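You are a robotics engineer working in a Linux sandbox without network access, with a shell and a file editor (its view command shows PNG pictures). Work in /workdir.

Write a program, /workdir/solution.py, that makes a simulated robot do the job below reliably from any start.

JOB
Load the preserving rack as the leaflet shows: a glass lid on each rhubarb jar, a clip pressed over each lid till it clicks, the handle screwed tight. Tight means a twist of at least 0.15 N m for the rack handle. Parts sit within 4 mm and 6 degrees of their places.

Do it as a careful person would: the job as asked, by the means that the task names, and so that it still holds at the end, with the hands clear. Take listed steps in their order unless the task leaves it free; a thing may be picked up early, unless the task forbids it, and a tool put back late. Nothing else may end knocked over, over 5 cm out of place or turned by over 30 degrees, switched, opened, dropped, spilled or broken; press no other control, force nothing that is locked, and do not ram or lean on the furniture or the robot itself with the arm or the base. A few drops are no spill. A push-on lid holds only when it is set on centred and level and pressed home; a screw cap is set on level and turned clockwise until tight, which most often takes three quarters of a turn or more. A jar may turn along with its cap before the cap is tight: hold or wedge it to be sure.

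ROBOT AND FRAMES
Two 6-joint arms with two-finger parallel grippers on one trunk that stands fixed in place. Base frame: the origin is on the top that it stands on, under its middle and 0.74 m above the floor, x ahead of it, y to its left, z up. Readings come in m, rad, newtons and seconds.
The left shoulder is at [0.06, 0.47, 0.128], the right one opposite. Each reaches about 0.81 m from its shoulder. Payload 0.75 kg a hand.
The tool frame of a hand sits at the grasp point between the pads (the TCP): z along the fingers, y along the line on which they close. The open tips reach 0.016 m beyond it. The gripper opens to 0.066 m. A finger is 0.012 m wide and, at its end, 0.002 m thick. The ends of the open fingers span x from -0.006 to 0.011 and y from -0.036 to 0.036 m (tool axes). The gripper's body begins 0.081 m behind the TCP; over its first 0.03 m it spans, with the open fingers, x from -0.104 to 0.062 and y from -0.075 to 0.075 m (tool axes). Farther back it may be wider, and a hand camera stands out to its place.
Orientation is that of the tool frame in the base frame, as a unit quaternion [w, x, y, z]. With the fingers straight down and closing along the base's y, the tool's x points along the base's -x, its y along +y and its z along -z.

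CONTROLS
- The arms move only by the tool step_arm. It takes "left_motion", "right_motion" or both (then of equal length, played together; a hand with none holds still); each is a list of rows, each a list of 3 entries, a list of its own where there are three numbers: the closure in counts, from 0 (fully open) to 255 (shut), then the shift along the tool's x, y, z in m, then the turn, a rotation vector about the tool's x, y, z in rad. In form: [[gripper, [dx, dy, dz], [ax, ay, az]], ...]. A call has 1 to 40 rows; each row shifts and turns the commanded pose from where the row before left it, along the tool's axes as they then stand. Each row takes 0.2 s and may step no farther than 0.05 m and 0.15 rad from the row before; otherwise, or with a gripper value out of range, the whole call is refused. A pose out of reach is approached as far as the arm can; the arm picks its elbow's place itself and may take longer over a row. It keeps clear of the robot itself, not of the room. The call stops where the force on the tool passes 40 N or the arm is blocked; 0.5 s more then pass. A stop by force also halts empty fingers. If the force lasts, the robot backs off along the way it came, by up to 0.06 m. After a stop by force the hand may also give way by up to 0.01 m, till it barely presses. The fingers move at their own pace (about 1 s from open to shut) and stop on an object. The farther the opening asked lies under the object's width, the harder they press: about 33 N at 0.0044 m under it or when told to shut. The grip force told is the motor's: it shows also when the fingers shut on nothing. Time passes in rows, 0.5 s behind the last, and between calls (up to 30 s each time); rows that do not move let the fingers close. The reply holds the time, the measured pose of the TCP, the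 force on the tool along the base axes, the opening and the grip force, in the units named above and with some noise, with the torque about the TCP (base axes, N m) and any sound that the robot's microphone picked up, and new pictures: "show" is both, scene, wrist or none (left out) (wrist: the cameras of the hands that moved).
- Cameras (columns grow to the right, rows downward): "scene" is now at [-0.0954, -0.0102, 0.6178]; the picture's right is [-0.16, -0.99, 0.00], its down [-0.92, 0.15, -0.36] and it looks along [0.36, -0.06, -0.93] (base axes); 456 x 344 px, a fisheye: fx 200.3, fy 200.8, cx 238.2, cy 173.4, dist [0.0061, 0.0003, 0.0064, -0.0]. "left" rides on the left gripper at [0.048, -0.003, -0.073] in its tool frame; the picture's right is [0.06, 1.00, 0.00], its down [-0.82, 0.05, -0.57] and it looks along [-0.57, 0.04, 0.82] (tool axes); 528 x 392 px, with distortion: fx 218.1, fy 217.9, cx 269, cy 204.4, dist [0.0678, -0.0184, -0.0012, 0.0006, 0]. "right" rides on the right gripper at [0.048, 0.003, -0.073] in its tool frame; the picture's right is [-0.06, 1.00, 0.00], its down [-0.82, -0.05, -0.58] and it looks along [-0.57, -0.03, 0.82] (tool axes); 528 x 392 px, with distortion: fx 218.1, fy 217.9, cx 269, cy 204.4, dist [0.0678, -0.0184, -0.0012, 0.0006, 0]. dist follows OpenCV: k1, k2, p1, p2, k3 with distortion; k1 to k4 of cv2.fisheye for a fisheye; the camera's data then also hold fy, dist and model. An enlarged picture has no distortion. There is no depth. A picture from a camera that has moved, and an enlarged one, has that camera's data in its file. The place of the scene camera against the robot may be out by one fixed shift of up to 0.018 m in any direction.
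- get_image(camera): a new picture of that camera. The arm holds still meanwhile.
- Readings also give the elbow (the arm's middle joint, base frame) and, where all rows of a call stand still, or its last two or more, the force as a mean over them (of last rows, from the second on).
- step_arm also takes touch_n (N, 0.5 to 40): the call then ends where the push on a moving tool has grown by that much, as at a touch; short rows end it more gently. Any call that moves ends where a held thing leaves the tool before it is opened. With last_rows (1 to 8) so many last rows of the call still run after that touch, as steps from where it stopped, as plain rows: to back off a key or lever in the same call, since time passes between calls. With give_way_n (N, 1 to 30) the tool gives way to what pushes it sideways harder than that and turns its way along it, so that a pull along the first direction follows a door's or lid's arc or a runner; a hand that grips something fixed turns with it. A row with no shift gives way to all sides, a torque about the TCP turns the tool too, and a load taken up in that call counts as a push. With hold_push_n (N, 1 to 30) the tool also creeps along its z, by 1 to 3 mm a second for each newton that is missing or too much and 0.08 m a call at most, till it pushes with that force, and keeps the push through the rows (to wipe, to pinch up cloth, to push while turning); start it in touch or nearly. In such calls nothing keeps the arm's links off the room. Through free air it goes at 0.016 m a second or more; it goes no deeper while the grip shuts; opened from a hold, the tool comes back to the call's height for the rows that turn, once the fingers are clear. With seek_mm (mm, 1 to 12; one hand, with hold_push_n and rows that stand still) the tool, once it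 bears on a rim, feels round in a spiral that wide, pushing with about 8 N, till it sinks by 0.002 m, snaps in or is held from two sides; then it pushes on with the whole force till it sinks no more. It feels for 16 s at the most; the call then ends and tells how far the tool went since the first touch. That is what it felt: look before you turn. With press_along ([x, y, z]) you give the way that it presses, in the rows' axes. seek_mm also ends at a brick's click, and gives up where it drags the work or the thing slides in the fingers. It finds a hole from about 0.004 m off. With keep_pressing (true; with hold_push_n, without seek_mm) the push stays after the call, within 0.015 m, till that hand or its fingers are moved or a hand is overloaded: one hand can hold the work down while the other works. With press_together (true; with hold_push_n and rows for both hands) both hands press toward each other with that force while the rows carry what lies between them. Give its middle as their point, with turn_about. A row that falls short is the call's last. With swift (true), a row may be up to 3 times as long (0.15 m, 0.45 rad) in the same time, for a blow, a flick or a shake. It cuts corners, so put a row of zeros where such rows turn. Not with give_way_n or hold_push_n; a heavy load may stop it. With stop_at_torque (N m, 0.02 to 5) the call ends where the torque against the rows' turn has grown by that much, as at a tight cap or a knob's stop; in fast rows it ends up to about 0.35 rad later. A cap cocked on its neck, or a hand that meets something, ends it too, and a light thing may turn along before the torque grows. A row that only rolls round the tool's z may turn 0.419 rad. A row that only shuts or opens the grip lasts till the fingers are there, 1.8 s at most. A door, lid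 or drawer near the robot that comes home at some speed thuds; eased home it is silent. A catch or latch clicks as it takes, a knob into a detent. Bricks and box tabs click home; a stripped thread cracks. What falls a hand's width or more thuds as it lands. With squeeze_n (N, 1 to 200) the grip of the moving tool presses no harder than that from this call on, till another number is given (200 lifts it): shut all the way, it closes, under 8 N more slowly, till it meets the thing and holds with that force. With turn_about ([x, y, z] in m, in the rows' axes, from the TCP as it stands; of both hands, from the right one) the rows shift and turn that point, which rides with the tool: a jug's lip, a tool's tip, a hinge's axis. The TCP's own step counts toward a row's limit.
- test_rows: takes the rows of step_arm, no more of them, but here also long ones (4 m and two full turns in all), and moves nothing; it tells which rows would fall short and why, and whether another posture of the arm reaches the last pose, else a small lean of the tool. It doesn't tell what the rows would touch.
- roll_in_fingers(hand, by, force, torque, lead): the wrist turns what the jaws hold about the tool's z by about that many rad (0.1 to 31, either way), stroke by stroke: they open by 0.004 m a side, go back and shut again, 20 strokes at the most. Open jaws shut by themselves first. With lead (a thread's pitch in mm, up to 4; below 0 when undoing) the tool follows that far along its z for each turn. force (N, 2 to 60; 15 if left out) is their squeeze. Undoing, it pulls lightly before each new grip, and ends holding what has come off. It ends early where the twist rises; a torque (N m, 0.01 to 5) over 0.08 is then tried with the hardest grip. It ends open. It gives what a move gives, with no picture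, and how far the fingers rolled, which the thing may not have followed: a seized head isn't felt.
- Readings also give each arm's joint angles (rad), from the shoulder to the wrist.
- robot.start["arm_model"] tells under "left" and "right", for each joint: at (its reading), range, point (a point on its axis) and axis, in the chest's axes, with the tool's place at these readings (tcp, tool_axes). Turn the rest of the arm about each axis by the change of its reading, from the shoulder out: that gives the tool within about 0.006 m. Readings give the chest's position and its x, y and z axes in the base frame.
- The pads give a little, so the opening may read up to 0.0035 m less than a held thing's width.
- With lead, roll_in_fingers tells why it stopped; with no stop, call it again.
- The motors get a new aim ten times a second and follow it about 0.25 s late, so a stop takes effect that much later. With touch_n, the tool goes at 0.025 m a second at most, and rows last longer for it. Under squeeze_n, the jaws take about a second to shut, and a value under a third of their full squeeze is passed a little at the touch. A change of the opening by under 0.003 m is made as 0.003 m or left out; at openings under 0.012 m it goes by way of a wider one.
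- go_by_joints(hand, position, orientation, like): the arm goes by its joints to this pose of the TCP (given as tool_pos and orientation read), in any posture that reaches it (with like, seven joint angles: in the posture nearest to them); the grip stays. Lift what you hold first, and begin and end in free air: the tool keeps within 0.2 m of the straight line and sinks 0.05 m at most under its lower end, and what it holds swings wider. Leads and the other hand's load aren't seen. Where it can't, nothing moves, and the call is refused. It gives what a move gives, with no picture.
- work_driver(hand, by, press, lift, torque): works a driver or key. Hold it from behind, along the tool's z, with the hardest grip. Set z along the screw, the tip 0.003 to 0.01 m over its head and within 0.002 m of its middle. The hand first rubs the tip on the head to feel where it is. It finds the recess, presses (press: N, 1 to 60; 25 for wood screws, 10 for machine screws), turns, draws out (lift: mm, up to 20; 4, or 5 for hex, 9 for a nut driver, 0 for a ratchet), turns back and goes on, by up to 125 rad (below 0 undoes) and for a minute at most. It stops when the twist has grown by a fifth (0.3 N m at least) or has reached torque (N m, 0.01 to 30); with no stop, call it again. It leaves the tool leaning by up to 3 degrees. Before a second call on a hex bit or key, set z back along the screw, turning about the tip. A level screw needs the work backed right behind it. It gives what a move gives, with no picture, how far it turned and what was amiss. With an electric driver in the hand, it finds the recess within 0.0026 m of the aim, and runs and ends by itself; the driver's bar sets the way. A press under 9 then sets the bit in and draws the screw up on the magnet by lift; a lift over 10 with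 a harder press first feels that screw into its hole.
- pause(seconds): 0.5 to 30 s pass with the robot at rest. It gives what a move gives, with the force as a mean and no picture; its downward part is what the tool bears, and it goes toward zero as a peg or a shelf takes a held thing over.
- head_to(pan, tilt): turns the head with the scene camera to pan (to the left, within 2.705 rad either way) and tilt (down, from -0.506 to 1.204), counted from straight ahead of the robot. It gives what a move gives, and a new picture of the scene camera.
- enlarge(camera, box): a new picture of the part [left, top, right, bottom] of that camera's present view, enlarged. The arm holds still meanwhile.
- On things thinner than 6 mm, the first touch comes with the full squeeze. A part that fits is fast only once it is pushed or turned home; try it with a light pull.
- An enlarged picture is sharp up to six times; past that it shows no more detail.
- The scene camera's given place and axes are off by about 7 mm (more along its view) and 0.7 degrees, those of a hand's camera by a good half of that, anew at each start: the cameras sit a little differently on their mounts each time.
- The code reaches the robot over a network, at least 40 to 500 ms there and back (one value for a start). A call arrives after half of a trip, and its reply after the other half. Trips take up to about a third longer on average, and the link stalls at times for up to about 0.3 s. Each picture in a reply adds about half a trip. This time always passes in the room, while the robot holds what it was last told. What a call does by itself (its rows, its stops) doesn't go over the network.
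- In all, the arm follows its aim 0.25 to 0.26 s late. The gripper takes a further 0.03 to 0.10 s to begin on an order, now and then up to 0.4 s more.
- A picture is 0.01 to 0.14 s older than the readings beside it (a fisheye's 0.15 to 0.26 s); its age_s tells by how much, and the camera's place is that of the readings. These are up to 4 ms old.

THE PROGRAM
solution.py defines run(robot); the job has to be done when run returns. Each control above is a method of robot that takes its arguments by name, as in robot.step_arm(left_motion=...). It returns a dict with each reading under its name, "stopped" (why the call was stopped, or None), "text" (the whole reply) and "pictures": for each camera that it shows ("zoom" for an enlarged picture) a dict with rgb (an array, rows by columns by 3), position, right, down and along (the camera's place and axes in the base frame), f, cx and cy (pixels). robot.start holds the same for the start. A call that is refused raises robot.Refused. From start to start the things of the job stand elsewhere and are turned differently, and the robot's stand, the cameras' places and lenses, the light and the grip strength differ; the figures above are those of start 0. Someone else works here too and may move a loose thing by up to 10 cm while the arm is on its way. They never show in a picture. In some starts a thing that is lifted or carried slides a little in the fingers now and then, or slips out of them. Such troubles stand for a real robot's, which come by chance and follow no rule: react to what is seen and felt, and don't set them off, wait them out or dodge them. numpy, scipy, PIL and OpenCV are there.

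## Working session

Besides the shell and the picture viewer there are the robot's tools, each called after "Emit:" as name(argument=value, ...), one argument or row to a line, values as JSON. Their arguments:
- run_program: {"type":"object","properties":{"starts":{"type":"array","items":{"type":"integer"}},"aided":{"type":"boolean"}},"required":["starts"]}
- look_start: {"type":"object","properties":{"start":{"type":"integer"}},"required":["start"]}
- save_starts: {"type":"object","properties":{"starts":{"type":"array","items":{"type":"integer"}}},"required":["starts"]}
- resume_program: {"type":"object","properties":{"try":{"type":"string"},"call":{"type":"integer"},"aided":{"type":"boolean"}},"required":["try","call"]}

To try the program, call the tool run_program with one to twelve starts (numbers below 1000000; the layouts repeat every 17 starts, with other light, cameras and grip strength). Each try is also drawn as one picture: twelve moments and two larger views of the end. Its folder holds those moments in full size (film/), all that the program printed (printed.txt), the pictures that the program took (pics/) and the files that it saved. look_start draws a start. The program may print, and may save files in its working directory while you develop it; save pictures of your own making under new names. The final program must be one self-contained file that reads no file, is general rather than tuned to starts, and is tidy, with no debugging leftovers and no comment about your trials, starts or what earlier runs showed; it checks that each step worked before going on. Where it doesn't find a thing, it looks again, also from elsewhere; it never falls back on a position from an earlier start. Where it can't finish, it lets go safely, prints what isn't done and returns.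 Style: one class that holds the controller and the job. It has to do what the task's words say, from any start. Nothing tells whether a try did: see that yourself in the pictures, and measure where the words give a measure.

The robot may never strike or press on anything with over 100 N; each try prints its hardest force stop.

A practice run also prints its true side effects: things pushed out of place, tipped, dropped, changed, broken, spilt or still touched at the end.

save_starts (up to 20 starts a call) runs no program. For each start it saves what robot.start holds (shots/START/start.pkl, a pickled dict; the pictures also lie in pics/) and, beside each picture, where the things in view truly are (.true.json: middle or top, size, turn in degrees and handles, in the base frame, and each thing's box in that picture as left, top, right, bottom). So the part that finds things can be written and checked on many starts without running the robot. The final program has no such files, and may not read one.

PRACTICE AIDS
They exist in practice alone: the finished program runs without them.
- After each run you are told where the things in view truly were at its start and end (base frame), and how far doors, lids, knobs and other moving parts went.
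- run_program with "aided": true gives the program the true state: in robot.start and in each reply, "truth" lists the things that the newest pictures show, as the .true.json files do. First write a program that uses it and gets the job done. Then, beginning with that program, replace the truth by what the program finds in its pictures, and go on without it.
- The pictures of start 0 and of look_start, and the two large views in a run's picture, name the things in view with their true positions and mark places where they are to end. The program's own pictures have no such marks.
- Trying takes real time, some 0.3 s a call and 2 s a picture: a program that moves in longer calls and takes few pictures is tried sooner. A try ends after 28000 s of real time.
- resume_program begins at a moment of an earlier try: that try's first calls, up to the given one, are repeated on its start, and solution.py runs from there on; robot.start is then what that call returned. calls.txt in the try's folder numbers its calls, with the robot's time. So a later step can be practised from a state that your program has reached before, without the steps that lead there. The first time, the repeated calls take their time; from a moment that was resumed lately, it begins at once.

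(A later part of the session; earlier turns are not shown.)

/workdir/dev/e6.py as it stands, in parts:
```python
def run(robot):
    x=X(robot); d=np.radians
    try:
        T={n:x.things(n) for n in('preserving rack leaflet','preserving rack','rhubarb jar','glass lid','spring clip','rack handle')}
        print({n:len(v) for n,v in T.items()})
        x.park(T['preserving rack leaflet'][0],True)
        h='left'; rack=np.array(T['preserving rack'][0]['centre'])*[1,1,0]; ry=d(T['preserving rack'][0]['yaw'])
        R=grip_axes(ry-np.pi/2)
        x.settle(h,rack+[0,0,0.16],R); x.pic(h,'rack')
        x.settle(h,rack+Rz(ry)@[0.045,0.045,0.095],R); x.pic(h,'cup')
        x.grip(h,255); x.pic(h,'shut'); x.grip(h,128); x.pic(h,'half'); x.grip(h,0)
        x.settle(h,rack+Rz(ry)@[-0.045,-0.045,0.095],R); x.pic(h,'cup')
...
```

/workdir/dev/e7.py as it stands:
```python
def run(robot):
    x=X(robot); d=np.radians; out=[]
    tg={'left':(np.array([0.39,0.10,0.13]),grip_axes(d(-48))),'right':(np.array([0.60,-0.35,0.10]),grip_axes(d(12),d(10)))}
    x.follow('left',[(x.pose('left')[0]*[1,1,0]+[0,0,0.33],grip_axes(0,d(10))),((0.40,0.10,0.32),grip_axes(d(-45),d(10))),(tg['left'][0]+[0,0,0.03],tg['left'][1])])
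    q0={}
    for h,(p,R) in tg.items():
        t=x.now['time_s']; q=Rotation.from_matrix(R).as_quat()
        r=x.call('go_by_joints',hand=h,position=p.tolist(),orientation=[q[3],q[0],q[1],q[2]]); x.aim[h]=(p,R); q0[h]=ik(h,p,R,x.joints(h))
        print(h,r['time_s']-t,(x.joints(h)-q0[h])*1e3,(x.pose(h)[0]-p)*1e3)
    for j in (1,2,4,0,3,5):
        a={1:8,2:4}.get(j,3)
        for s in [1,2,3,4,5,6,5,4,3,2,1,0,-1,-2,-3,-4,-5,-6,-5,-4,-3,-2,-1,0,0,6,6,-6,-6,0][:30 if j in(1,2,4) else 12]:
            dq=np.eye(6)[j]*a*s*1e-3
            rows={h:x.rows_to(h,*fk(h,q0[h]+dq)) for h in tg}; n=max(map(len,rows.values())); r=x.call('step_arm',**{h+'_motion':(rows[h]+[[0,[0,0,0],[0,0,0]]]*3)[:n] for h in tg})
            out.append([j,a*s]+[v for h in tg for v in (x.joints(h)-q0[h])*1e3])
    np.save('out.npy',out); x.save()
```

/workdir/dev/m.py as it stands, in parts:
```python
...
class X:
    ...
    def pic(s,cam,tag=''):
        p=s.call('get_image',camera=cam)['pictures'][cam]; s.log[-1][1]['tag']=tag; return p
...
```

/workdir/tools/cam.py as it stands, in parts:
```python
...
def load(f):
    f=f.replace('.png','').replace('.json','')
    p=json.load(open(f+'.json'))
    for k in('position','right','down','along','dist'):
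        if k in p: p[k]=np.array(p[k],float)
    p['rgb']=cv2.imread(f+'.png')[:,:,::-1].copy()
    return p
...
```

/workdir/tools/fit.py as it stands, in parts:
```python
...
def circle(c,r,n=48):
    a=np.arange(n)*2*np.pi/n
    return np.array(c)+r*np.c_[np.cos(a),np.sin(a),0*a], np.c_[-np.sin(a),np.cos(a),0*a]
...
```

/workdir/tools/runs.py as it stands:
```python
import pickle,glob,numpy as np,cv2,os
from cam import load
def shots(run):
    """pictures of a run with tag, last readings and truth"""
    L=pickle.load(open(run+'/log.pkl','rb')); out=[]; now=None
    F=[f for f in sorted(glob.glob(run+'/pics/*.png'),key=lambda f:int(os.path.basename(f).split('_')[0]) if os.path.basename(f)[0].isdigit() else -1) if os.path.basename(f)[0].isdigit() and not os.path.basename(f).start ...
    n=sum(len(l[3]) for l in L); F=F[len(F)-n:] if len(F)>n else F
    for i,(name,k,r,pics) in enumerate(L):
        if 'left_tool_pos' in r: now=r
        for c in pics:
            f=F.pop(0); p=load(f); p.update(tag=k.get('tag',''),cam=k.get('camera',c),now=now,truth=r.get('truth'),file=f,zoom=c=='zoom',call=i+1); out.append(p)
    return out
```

View /workdir/view/a.png

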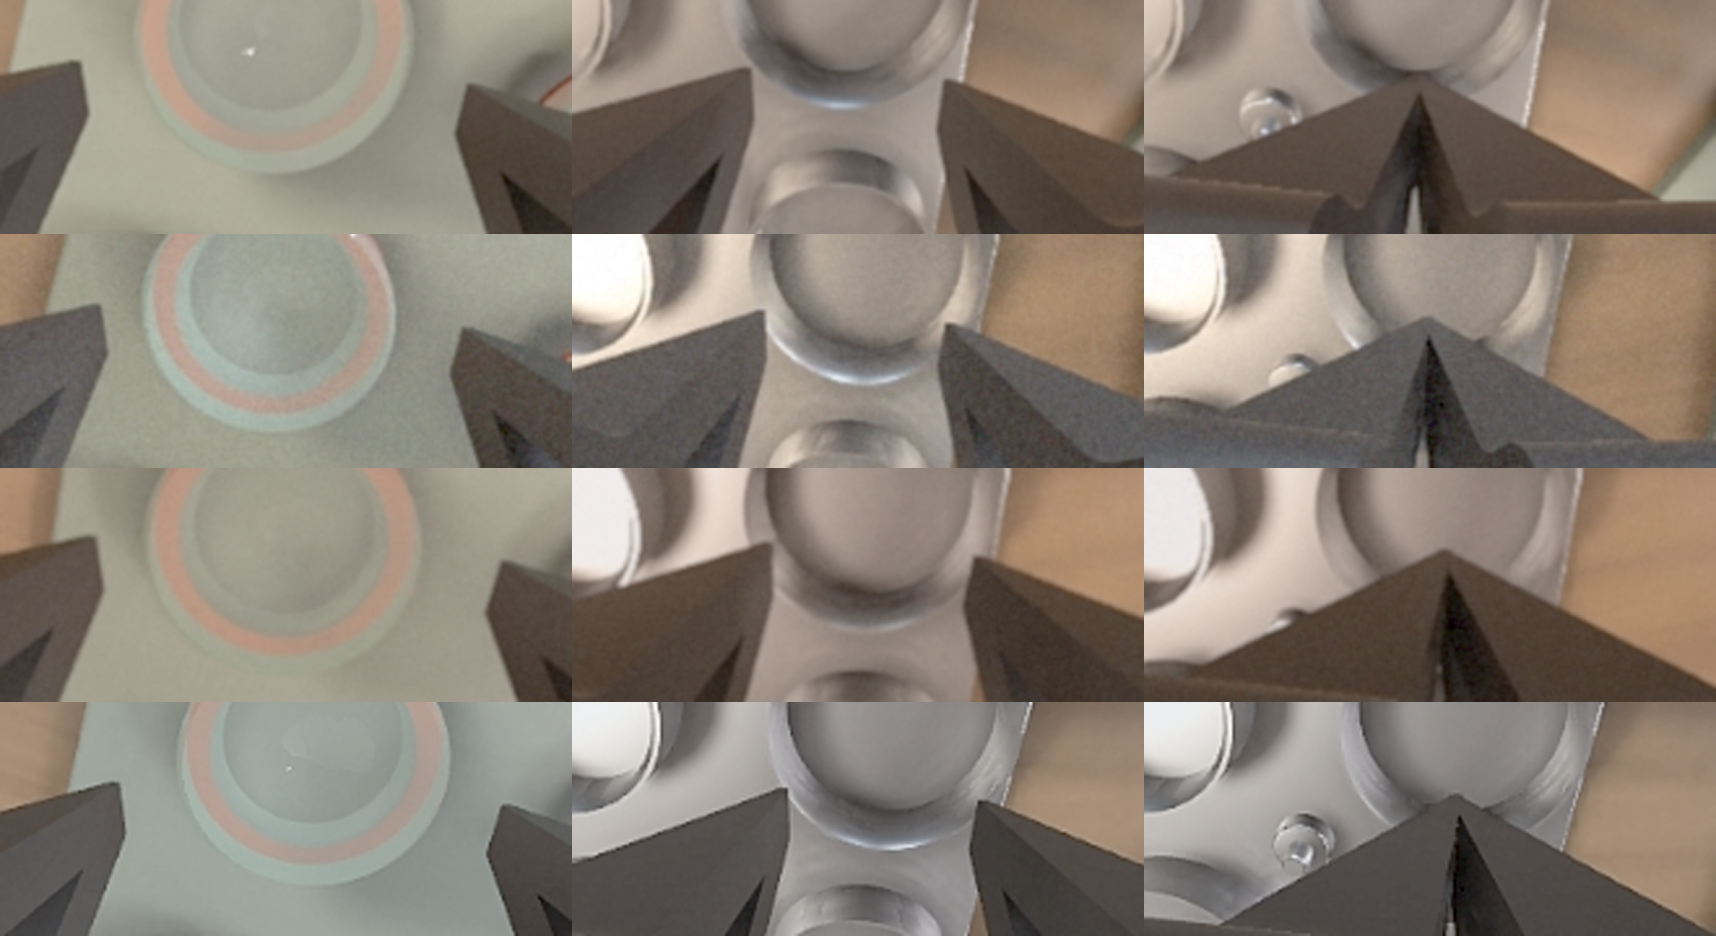

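View /workdir/view/b.png

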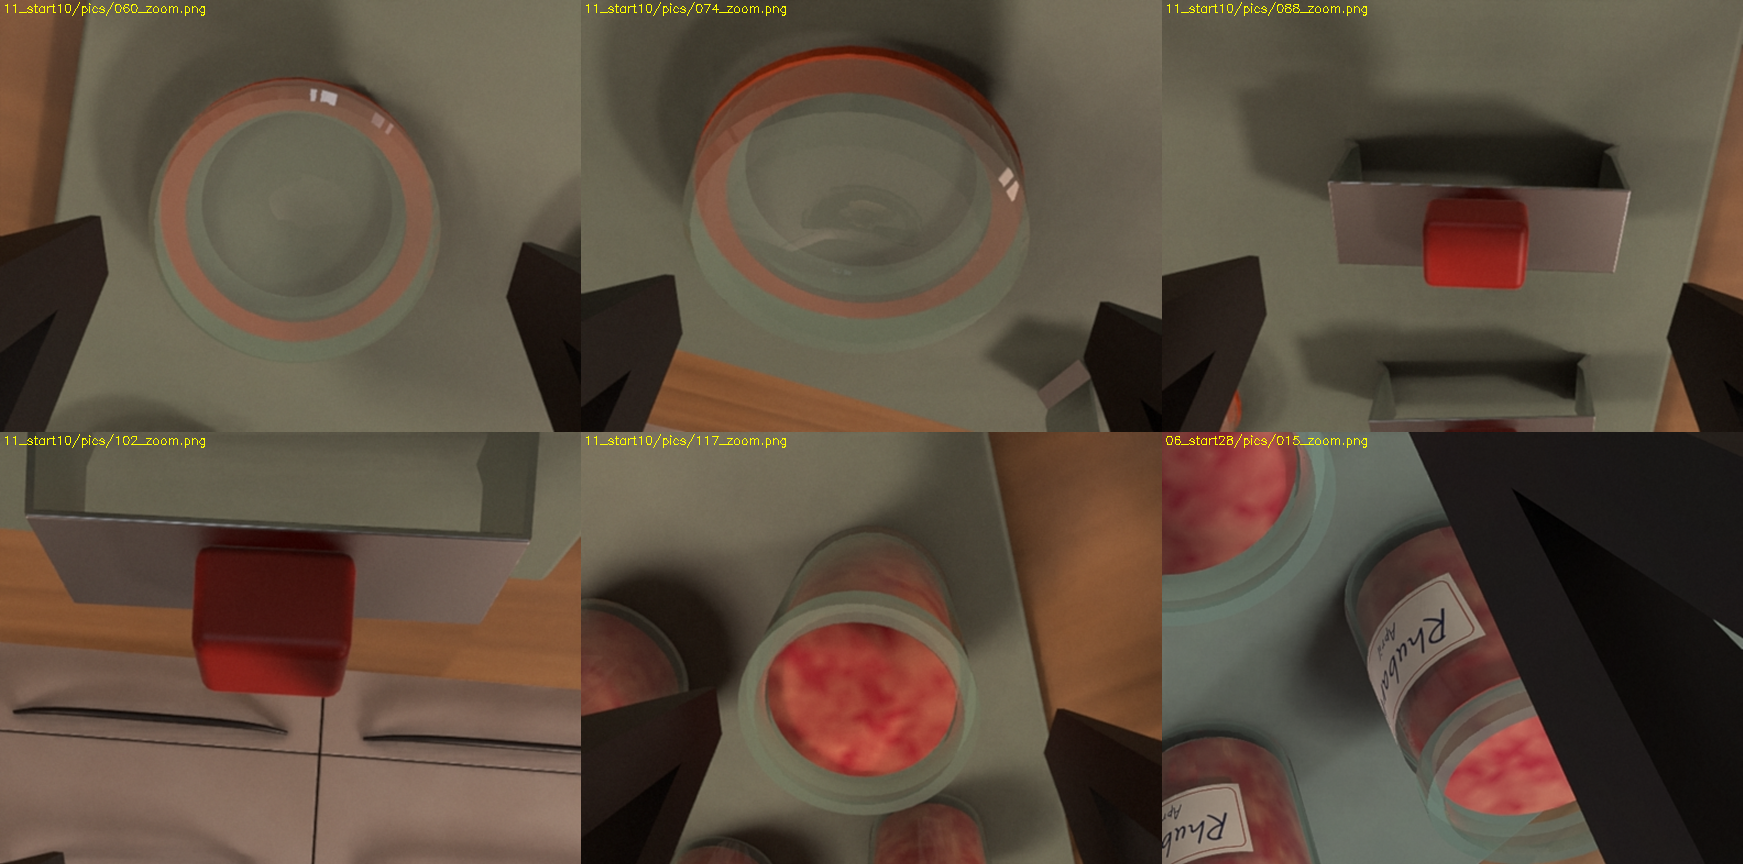

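```bash
cd /workdir; python3 - <<'E'
import sys; sys.path.insert(0,'tools')
from runs import *
g=lambda c:((c[:,:,::-1]/255.)**0.7*255).astype(np.uint8)
ims=[]
for s in(4,28):
    p=[q for q in shots(f'runs/011_start{s}') if q['tag']=='handle'][0]
    ims.append(cv2.resize(g(p['rgb'][0:290,0:330]),None,fx=1.6,fy=1.6,interpolation=cv2.INTER_CUBIC))
top=np.hstack(ims); top=np.hstack([top,np.zeros((top.shape[0],528,3),np.uint8)])
bot=np.hstack([g(load(f'runs/006_start28/pics/{n}_zoom.png')['rgb'])[:392,:528] if load(f'runs/006_start28/pics/{n}_zoom.png')['rgb'].shape[1]>=528 else cv2.copyMakeBorder(g(load(f'runs/006_start28/pics/{n}_zoom.png')['rgb']),0,600,0,600,0)[:392,:528] for n in('026','028','037')])
print(top.shape,bot.shape)
cv2.imwrite('view/a.png',np.vstack([top[:,:1584],bot]))
E
```

```text
(464, 1584, 3) (392, 1584, 3)
```

View /workdir/view/a.png

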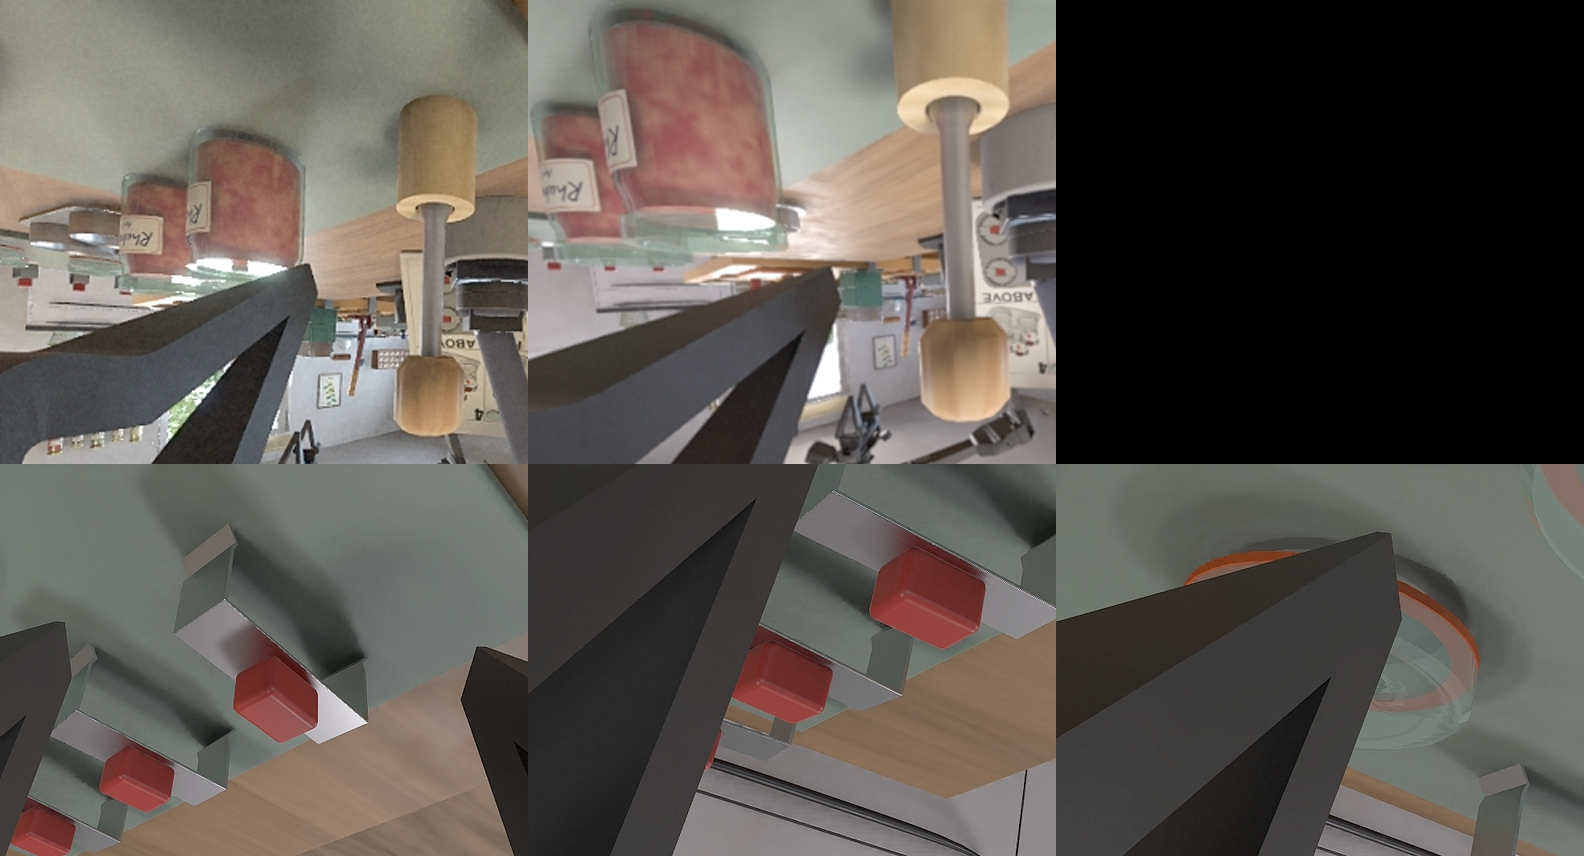

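```bash
cd /workdir; cat > dev/v.py <<'E'
import numpy as np, cv2
from scipy.spatial.transform import Rotation
def turn(v): return Rotation.from_rotvec(v).as_matrix()
def turn_of(R): return Rotation.from_matrix(R).as_rotvec()
def Rz(a): c,s=np.cos(a),np.sin(a); return np.array([[c,-s,0],[s,c,0],[0,0,1.]])
UP=np.array([0,0,1.])
ANY,RED,DARK=0,1,2
def unit(v): return v/(np.linalg.norm(v,axis=-1,keepdims=True)+1e-12)
def edges(points,tangents,cue,weight=1.0):
    n=len(points); return np.column_stack([points,np.broadcast_to(tangents,(n,3)),np.broadcast_to(cue,n),np.broadcast_to(weight,n)])
def segment(a,b,cue,n=8,weight=1.0):
    a,b=np.array(a,float),np.array(b,float); return edges(a+(np.arange(n)[:,None]+.5)/n*(b-a),unit(b-a),cue,weight)
def ring(r,z,cue,n=40,weight=1.0,way=1):
    a=np.arange(n)*2*np.pi/n; c,s=np.cos(a),np.sin(a)
    return edges(np.c_[r*c,r*s,np.full(n,z)],way*np.c_[-s,c,0*a],cue,weight)
def only(e,keep): e[:,7]*=keep; return e
def facing(e,eye): return ((eye[:2]-e[:,:2])*e[:,:2]).sum(1)>0
def seen_at(e,eye,z):
    """distance from the axis at which the sight lines through the points pass height z"""
    return np.linalg.norm(eye[:2]+(e[:,:2]-eye[:2])*((z-eye[2])/(e[:,2:3]-eye[2]+1e-9)),axis=1)
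def flanks(r,z0,z1,eye,cue,n=8,weight=1.0):
    d=np.hypot(*eye[:2]); a=np.arctan2(eye[1],eye[0]); b=np.arccos(min(1,r/d)); out=[]
    for s,(za,zb) in((1,(z0,z1)),(-1,(z1,z0))):
        x,y=r*np.cos(a+s*b),r*np.sin(a+s*b); out.append(segment([x,y,za],[x,y,zb],cue,n,weight*(d>r)))
    return np.vstack(out)
def block(centre,half,rounding,eye,cue,n=6):
    out=[]; half=np.array(half)-rounding; rel=eye-centre
    for k in range(3):
        i,j=(k+1)%3,(k+2)%3
        for si in(-1,1):
            for sj in(-1,1):
                mid=np.zeros(3); mid[i],mid[j]=si*half[i],sj*half[j]; t=np.eye(3)[k]
                side=unit(np.cross(t,rel-mid))
                if side@mid<0: side,t=-side,-t
                rim=(si*rel[i]>half[i])!=(sj*rel[j]>half[j]); c=centre+mid+side*rounding
                out.append(segment(c-t*half[k],c+t*half[k],cue,n,float(rim)))
    return np.vstack(out)
def behind_box(e,eye,centre,half):
    d=eye-e[:,:3]; d[np.abs(d)<1e-9]=1e-9; a=(centre-half-e[:,:3])/d; b=(centre+half-e[:,:3])/d
    return np.minimum(a,b).max(1)<np.minimum(np.maximum(a,b).min(1),1)-1e-6*0 
def behind(P,eye,foot,axis,radius,height):
    """which points a cylinder hides"""
    a,b=P-foot,eye-foot; ha,hb=a@axis,b@axis; dh=np.where(np.abs(hb-ha)<1e-9,1e-9,hb-ha)
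    t0,t1=np.sort(np.clip([-ha/dh,(height-ha)/dh],0,1),axis=0)
    a=a-ha[:,None]*axis; d=b-hb*axis-a; t=np.clip(-(a*d).sum(1)/((d*d).sum(1)+1e-12),t0,t1)
    return (t1>t0)&(np.linalg.norm(a+t[:,None]*d,axis=1)<radius)
D=dict(j_ri=.0225,j_rc=.025,j_zc=.06,j_zb=.004,j_rb=.028,j_ro=.028,j_zf=.071,
       l_ro=.028,l_ri=.022,l_z=.009,l_t=.002,l_rp=.02,l_rt=.028,
       c_bx=.009,c_by=.007,c_z=.028,c_lx=.030,c_ly=.009,c_fx=.032,c_kx=.029,c_kz=.005,
       r_ro=.032,r_ri=.0305,r_zp=.003,r_zi=.003,r_h=.083,r_rb=.009,r_zb=.012,r_rs=.004,r_zs=.024,
       h_rk=.016,h_k0=.113,h_k1=.136,h_rt=.012,h_rr=.0045,h_zk=.107,h_ro=.016,h_zo=.04)
def jar_outline(eye,D=D):
    mouth=ring(D['j_ri'],.075,RED); mouth[seen_at(mouth,eye,D['j_zc'])>D['j_rc'],6:]=ANY,.5
    fruit=ring(D['j_rc'],D['j_zc'],RED); floor=ring(D['j_rc'],D['j_zb'],RED); foot=ring(D['j_rb'],0.001,ANY,weight=.5)
    return np.vstack([ring(D['j_ro'],.075,ANY),mouth,only(fruit,~facing(fruit,eye)*.5),only(floor,facing(floor,eye)*.5),only(foot,facing(foot,eye)),
        flanks(D['j_rc'],.008,D['j_zc']-.004,eye,RED,weight=.5),flanks(D['j_rb'],.004,.056,eye,ANY,weight=.5)])
def lid_outline(eye,D=D):
    out=ring(D['l_ro'],D['l_z'],RED); out[facing(out,eye),2]-=D['l_t']
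    top=ring(D['l_rt'],.018,ANY,weight=.5)
    return np.vstack([out,ring(D['l_ri'],D['l_z'],RED,way=-1),only(top,~facing(top,eye)),ring(D['l_rp'],0,ANY,weight=.3)])
def clip_outline(eye,D=D):
    z=D['c_z']; x,y=D['c_lx'],D['c_ly']; c=np.array([0,0,(z+.04)/2]); half=np.array([D['c_bx'],D['c_by'],(.04-z)/2]); near=y*np.sign(eye[1])
    metal=[segment([-x,s*y,z],[x,s*y,z],ANY,16) for s in(-1,1)]+[segment([s*x,-y,z],[s*x,y,z],ANY,6) for s in(-1,1)]
    metal+=[segment([s*x,near,z-.002],[s*x,near,D['c_kz']+.002],ANY,6,.5) for s in(-1,1)]
    metal=np.vstack(metal)
    return np.vstack([block(c,half,.0015,eye,RED),only(metal,~behind_box(metal,eye,c,half+[.001,.001,0]))])
CUPS=np.array([[.045,.045,0],[-.045,.045,0],[-.045,-.045,0],[.045,-.045,0]])
def rack_outline(eye,D=D):
    out=[]; h=D['r_h']
    for k,c in enumerate(CUPS):
        e=eye-c; floor=ring(D['r_ri'],D['r_zi'],ANY,24); foot=ring(D['r_ro'],D['r_zp'],ANY,24)
        cup=np.vstack([ring(D['r_ro'],.027,ANY,32),ring(D['r_ri'],.027,ANY,32,.5),only(floor,(seen_at(floor,e,.027)<D['r_ri']-.001)*.7),only(foot,facing(foot,e)*.7)]); cup[:,:3]+=c
        R=Rz(k*np.pi/2); side=segment(R@[h,-.06,0],R@[h,.06,0],ANY,16); side[:,2]=0 if (R.T@eye)[0]>h else D['r_zp']
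        out+=[cup,side]
    out=np.vstack(out+[ring(D['r_rb'],D['r_zb'],ANY,12)])
    for c in CUPS: only(out,(np.linalg.norm(out[:,:2]-c[:2],axis=1)<D['r_ro']+1e-4)|~behind(out[:,:3],eye,c,UP,.033,.027))
    return out
def handle_outline(eye,D=D):
    top=ring(D['h_rt'],.141,ANY,20); sh=ring(D['h_rk'],D['h_k1'],ANY,20); low=ring(D['h_rk'],D['h_k0'],ANY,20); hold=ring(D['h_ro'],D['h_zo'],ANY,24)
    rod=flanks(D['h_rr'],.046,D['h_zk'],eye,ANY,14); only(rod,~behind(rod[:,:3],eye,UP*.11,UP,.016,.03))
    return np.vstack([only(top,(eye[2]>.15)|(facing(top,eye)&(eye[2]<.141))),only(sh,~facing(sh,eye)&(seen_at(sh,eye,.141)>D['h_rt'])&(eye[2]>.15)),only(low,facing(low,eye)&(eye[2]>.15)),flanks(D['h_rk'],D['h_k0'],D['h_k1'],eye,ANY,8),rod,hold,flanks(D['h_ro'],.002,.038,eye,ANY,8)])
OUT={'rhubarb jar':jar_outline,'glass lid':lid_outline,'spring clip':clip_outline,'preserving rack':rack_outline,'rack handle':handle_outline}
def make_view(pic):
    v=dict(pic); v['eye']=np.array(pic['position'],float); v['axes']=np.array([pic['right'],pic['down'],pic['along']],float); v['log']=np.log(pic['rgb'].astype(np.float32)+12); v['slopes']={}
    return v
def project(v,P):
    c=(P-v['eye'])@v['axes'].T; x,y,z=c[...,0],c[...,1],c[...,2]; k=v.get('dist')
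    if v.get('model')=='fisheye':
        r=np.hypot(x,y)+1e-12; t=np.arctan2(r,z); s=t*np.polyval([*k[::-1],1],t*t)/r; x,y=x*s,y*s
    else:
        z=np.maximum(z,.2*np.hypot(x,y)); x,y=x/z,y/z
        if k is not None:
            r2=np.minimum(x*x+y*y,3); s=1+k[0]*r2+k[1]*r2*r2; x,y=x*s+2*k[2]*x*y+k[3]*(r2+2*x*x),y*s+k[2]*(r2+2*y*y)+2*k[3]*x*y
    return np.stack([x*v['f']+v['cx'],y*v.get('fy',v['f'])+v['cy']],-1)
def slopes(v,blur):
    if blur not in v['slopes']:
        im=cv2.GaussianBlur(v['log'],(0,0),blur); v['slopes'][blur]=[cv2.Sobel(im,cv2.CV_32F,*d,ksize=3)*(np.hypot(blur,1)/8) for d in((1,0),(0,1))]
    return v['slopes'][blur]
def response(v,u,n,cue,blur):
    """u: MxNx2 ; returns strength (raw) and score"""
    u=u.astype(np.float32); gx,gy=[cv2.remap(g,u,None,cv2.INTER_LINEAR) for g in slopes(v,blur)]
    across=gx*n[...,:1]+gy*n[...,1:]; along=gy*n[...,:1]-gx*n[...,1:]
    def parts(g):
        red=g[...,0]-g[...,1]; light=g.mean(-1)
        return np.where(cue==ANY,np.sqrt(light**2+red**2),np.where(cue==RED,1.5*red,-light))
    a,b=parts(across),np.abs(parts(along))
    return a,(a-b*(cue==ANY))/(np.hypot(a,b)+np.where(cue==DARK,.06,.02))
def to_picture(v,P,T):
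    u=project(v,P); t=unit(project(v,P+T*1e-4)-u); return u,np.stack([t[...,1],-t[...,0]],-1)
def in_sight(v,u):
    H,W=v['rgb'].shape[:2]; ok=(u[...,0]>2)&(u[...,0]<W-3)&(u[...,1]>2)&(u[...,1]<H-3)
    if 'mask' in v: ok&=~v['mask'][np.clip(u[...,1],0,H-1).astype(int),np.clip(u[...,0],0,W-1).astype(int)]
    return ok
def match(v,u,n,cue,reach):
    L=int(2.5*reach+2); o=np.arange(-L,L+1.); a,s=response(v,u+o[:,None,None]*n,n,cue,1.0); i=np.arange(len(u))
    peak=(a[1:-1]>a[:-2])&(a[1:-1]>=a[2:]); w=peak*np.maximum(s[1:-1],0)**2*np.exp(-.5*(o[1:-1,None]/reach)**2); k=w.argmax(0)
    p,q,r=a[k,i],a[k+1,i],a[k+2,i]
    return o[k+1]+np.clip(.5*(p-r)/(p-2*q+r-1e-9),-.5,.5),w[k,i]
def track(views,model,x0,sig,sched=(8,4,2,1.5,1),x=None):
    """model(x,view)-> edges in the world"""
    x0=np.array(x0,float); x=x0.copy() if x is None else np.array(x,float); sig=np.array(sig,float); I=np.eye(len(x))
    for s in sched:
        for it in range(2):
            H=I.copy(); g=-(x-x0)/sig; q=[]
            for v in views:
                e=model(x,v); u,n=to_picture(v,e[:,:3],e[:,3:6]); ok=in_sight(v,u)*e[:,7]; r=s*(v['f']/218)**.7
                J=np.stack([((project(v,model(x+I[j]*sig[j]*1e-3,v)[:,:3])-u)*n).sum(1)*1e3 for j in range(len(x))],1); J[np.abs(J).max(1)>2e4]=0
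                d,w=match(v,u,n,e[:,6],r); q.append(np.c_[w*ok,ok]); w=w*ok/r**2
                H+=J.T@(J*w[:,None]); g+=J.T@(w*d)
            x=x+np.linalg.solve(H,g)*sig
    q=np.vstack(q).sum(0); return x,q[0]/(q[1]+1e-9),np.sqrt(np.diag(np.linalg.inv(H)))*sig
def place(outline,p,R,v,**k):
    e=outline(R.T@(v['eye']-p),**k); e[:,:3]=e[:,:3]@R.T+p; e[:,3:6]=e[:,3:6]@R.T; return e
def draw(v,e,scale=2,im=None,gamma=.7):
    if im is None: im=cv2.resize(((v['rgb'][:,:,::-1]/255.)**gamma*255).astype(np.uint8),None,fx=scale,fy=scale,interpolation=cv2.INTER_CUBIC)
    u=project(v,e[:,:3]); ok=in_sight(v,u)&(e[:,7]>0)
    for q,c in zip(u[ok],e[ok,6]): cv2.circle(im,tuple(int(z) for z in (q+.5)*scale),1,[(0,255,255),(255,0,0),(0,255,0)][int(c)],-1)
    return im
E
cat > /tmp/f1.py <<'E'
import sys; sys.path[:0]=['tools','dev']
from runs import *; from v import *; from arm import q2R
np.set_printoptions(precision=1,suppress=True,linewidth=200)
# finger outline by triangulation over openings
def finger(F,w):
    out=[]
    for s in(-1,1):
        A=np.array([F[0],s*(w/2+F[5]),.016]); B=np.array([F[1],s*w/2,.016+F[6]])
        A2=A+np.array([F[2],s*F[3],-1])*.02; B2=B+np.array([F[4],s*F[7],-1])*.02; A1=A+[0,s*.002,0]; A2=A2+[0,s*.002,0]
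        for a,b,n in((A2,A1,10),(A,B,6),(B,B2,10)): out.append(segment(*((a,b) if s>0 else (b,a)),DARK,n))
    return np.vstack(out)
ims=[]
for s in(3,4,10,28,31,0):
  S=shots(f'runs/011_start{s}')
  for h,tags in(('left',('lid','half')),('right',('jar high',))):
    V=[make_view([q for q in S if q['tag']==t and q['cam']==h][0]) for t in tags]
    for v in V:
        p,R=np.array(v['now'][h+'_tool_pos']),q2R(v['now'][h+'_orientation']); v['eye']=R.T@(v['eye']-p); v['axes']=v['axes']@R
    F0=np.array([.006,-.006,.3,.35,-.15,0,0,0])
    def model(x,v): e=finger(x[3:],v['now'][h+'_opening']); e[:,:3]-=x[:3]; return e
    x,q,sd=track(V,model,np.r_[0,0,0,F0],[.004]*3+[1e-6,.003,.2,.2,.2,1e-6,1e-6,1e-6],(16,8,4,2,1.5,1))
    print(s,h,V[0]['eye']*1e3,V[0]['axes'][2].round(3)*100,x[:3]*1e3,x[3:5]*1e3,x[5:8]*100,round(q,2))
    if s in(3,28): ims+=[draw(v,model(x,v),3)[330:750,420:1200] for v in V]
cv2.imwrite('view/a.png',np.vstack([np.hstack(ims[i:i+2]) for i in range(0,6,2)]))
E
python3 /tmp/f1.py
```

```text
3 left [ 47.9  -2.7 -72.5] [-57.4   3.5  81.8] [-2.8  1.7 -3.1] [ 6.  -3.7] [ 17.3  54.  -16.7] 0.63
3 right [ 47.1   2.2 -73.6] [-57.2  -3.4  81.9] [-7.9  1.3  4.3] [ 6.  -3.6] [ 23.6  31.2 -18.2] 0.69
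4 left [ 47.7  -2.8 -72.7] [-57.4   3.4  81.8] [ 1.5  0.5 -8.2] [ 6.  -3.9] [ 21.5  41.1 -12.6] 0.62
4 right [ 47.3   1.8 -74. ] [-57.3  -3.4  81.9] [ 0.1  3.  -4.9] [ 6.  -4.1] [ 22.4  33.8 -15.2] 0.75
10 left [ 47.3  -2.9 -72.6] [-57.2   3.5  82. ] [-3.  -2.1  2. ] [ 6.  -3.5] [ 26.   27.7 -15.5] 0.63
10 right [ 48.5   2.9 -73.8] [-57.3  -3.2  81.9] [-3.3  1.6  1.6] [ 6.  -3.3] [ 26.2  40.6 -18.2] 0.51
28 left [ 47.3  -3.2 -72.3] [-57.4   3.7  81.8] [ 0.5 -4.4 -2.3] [ 6.  -4.1] [ 17.6  50.2 -13.1] 0.64
28 right [ 48.1   4.  -73.7] [-57.7  -3.5  81.6] [-6.5 -3.5 11.2] [ 6.  -3.6] [ 24.4  33.  -17.7] 0.74
31 left [ 47.5  -2.6 -72.6] [-57.5   3.7  81.7] [-1.   1.9 -3.6] [ 6.  -3.9] [ 16.   55.5 -15.1] 0.61
31 right [ 48.4   2.4 -73.7] [-57.4  -3.5  81.8] [-2.7 -4.9  2.3] [ 6.  -3.7] [ 22.7  37.2 -16.4] 0.66
0 left [ 48.3  -2.7 -72.6] [-57.3   3.3  81.9] [-5.3  1.1  3.2] [ 6.  -3.5] [ 26.6  23.8 -15.1] 0.57
0 right [ 46.8   2.  -73.9] [-57.4  -3.3  81.8] [-3.7 -0.6  1.3] [ 6.  -3.7] [ 22.4  37.6 -16.9] 0.57
```

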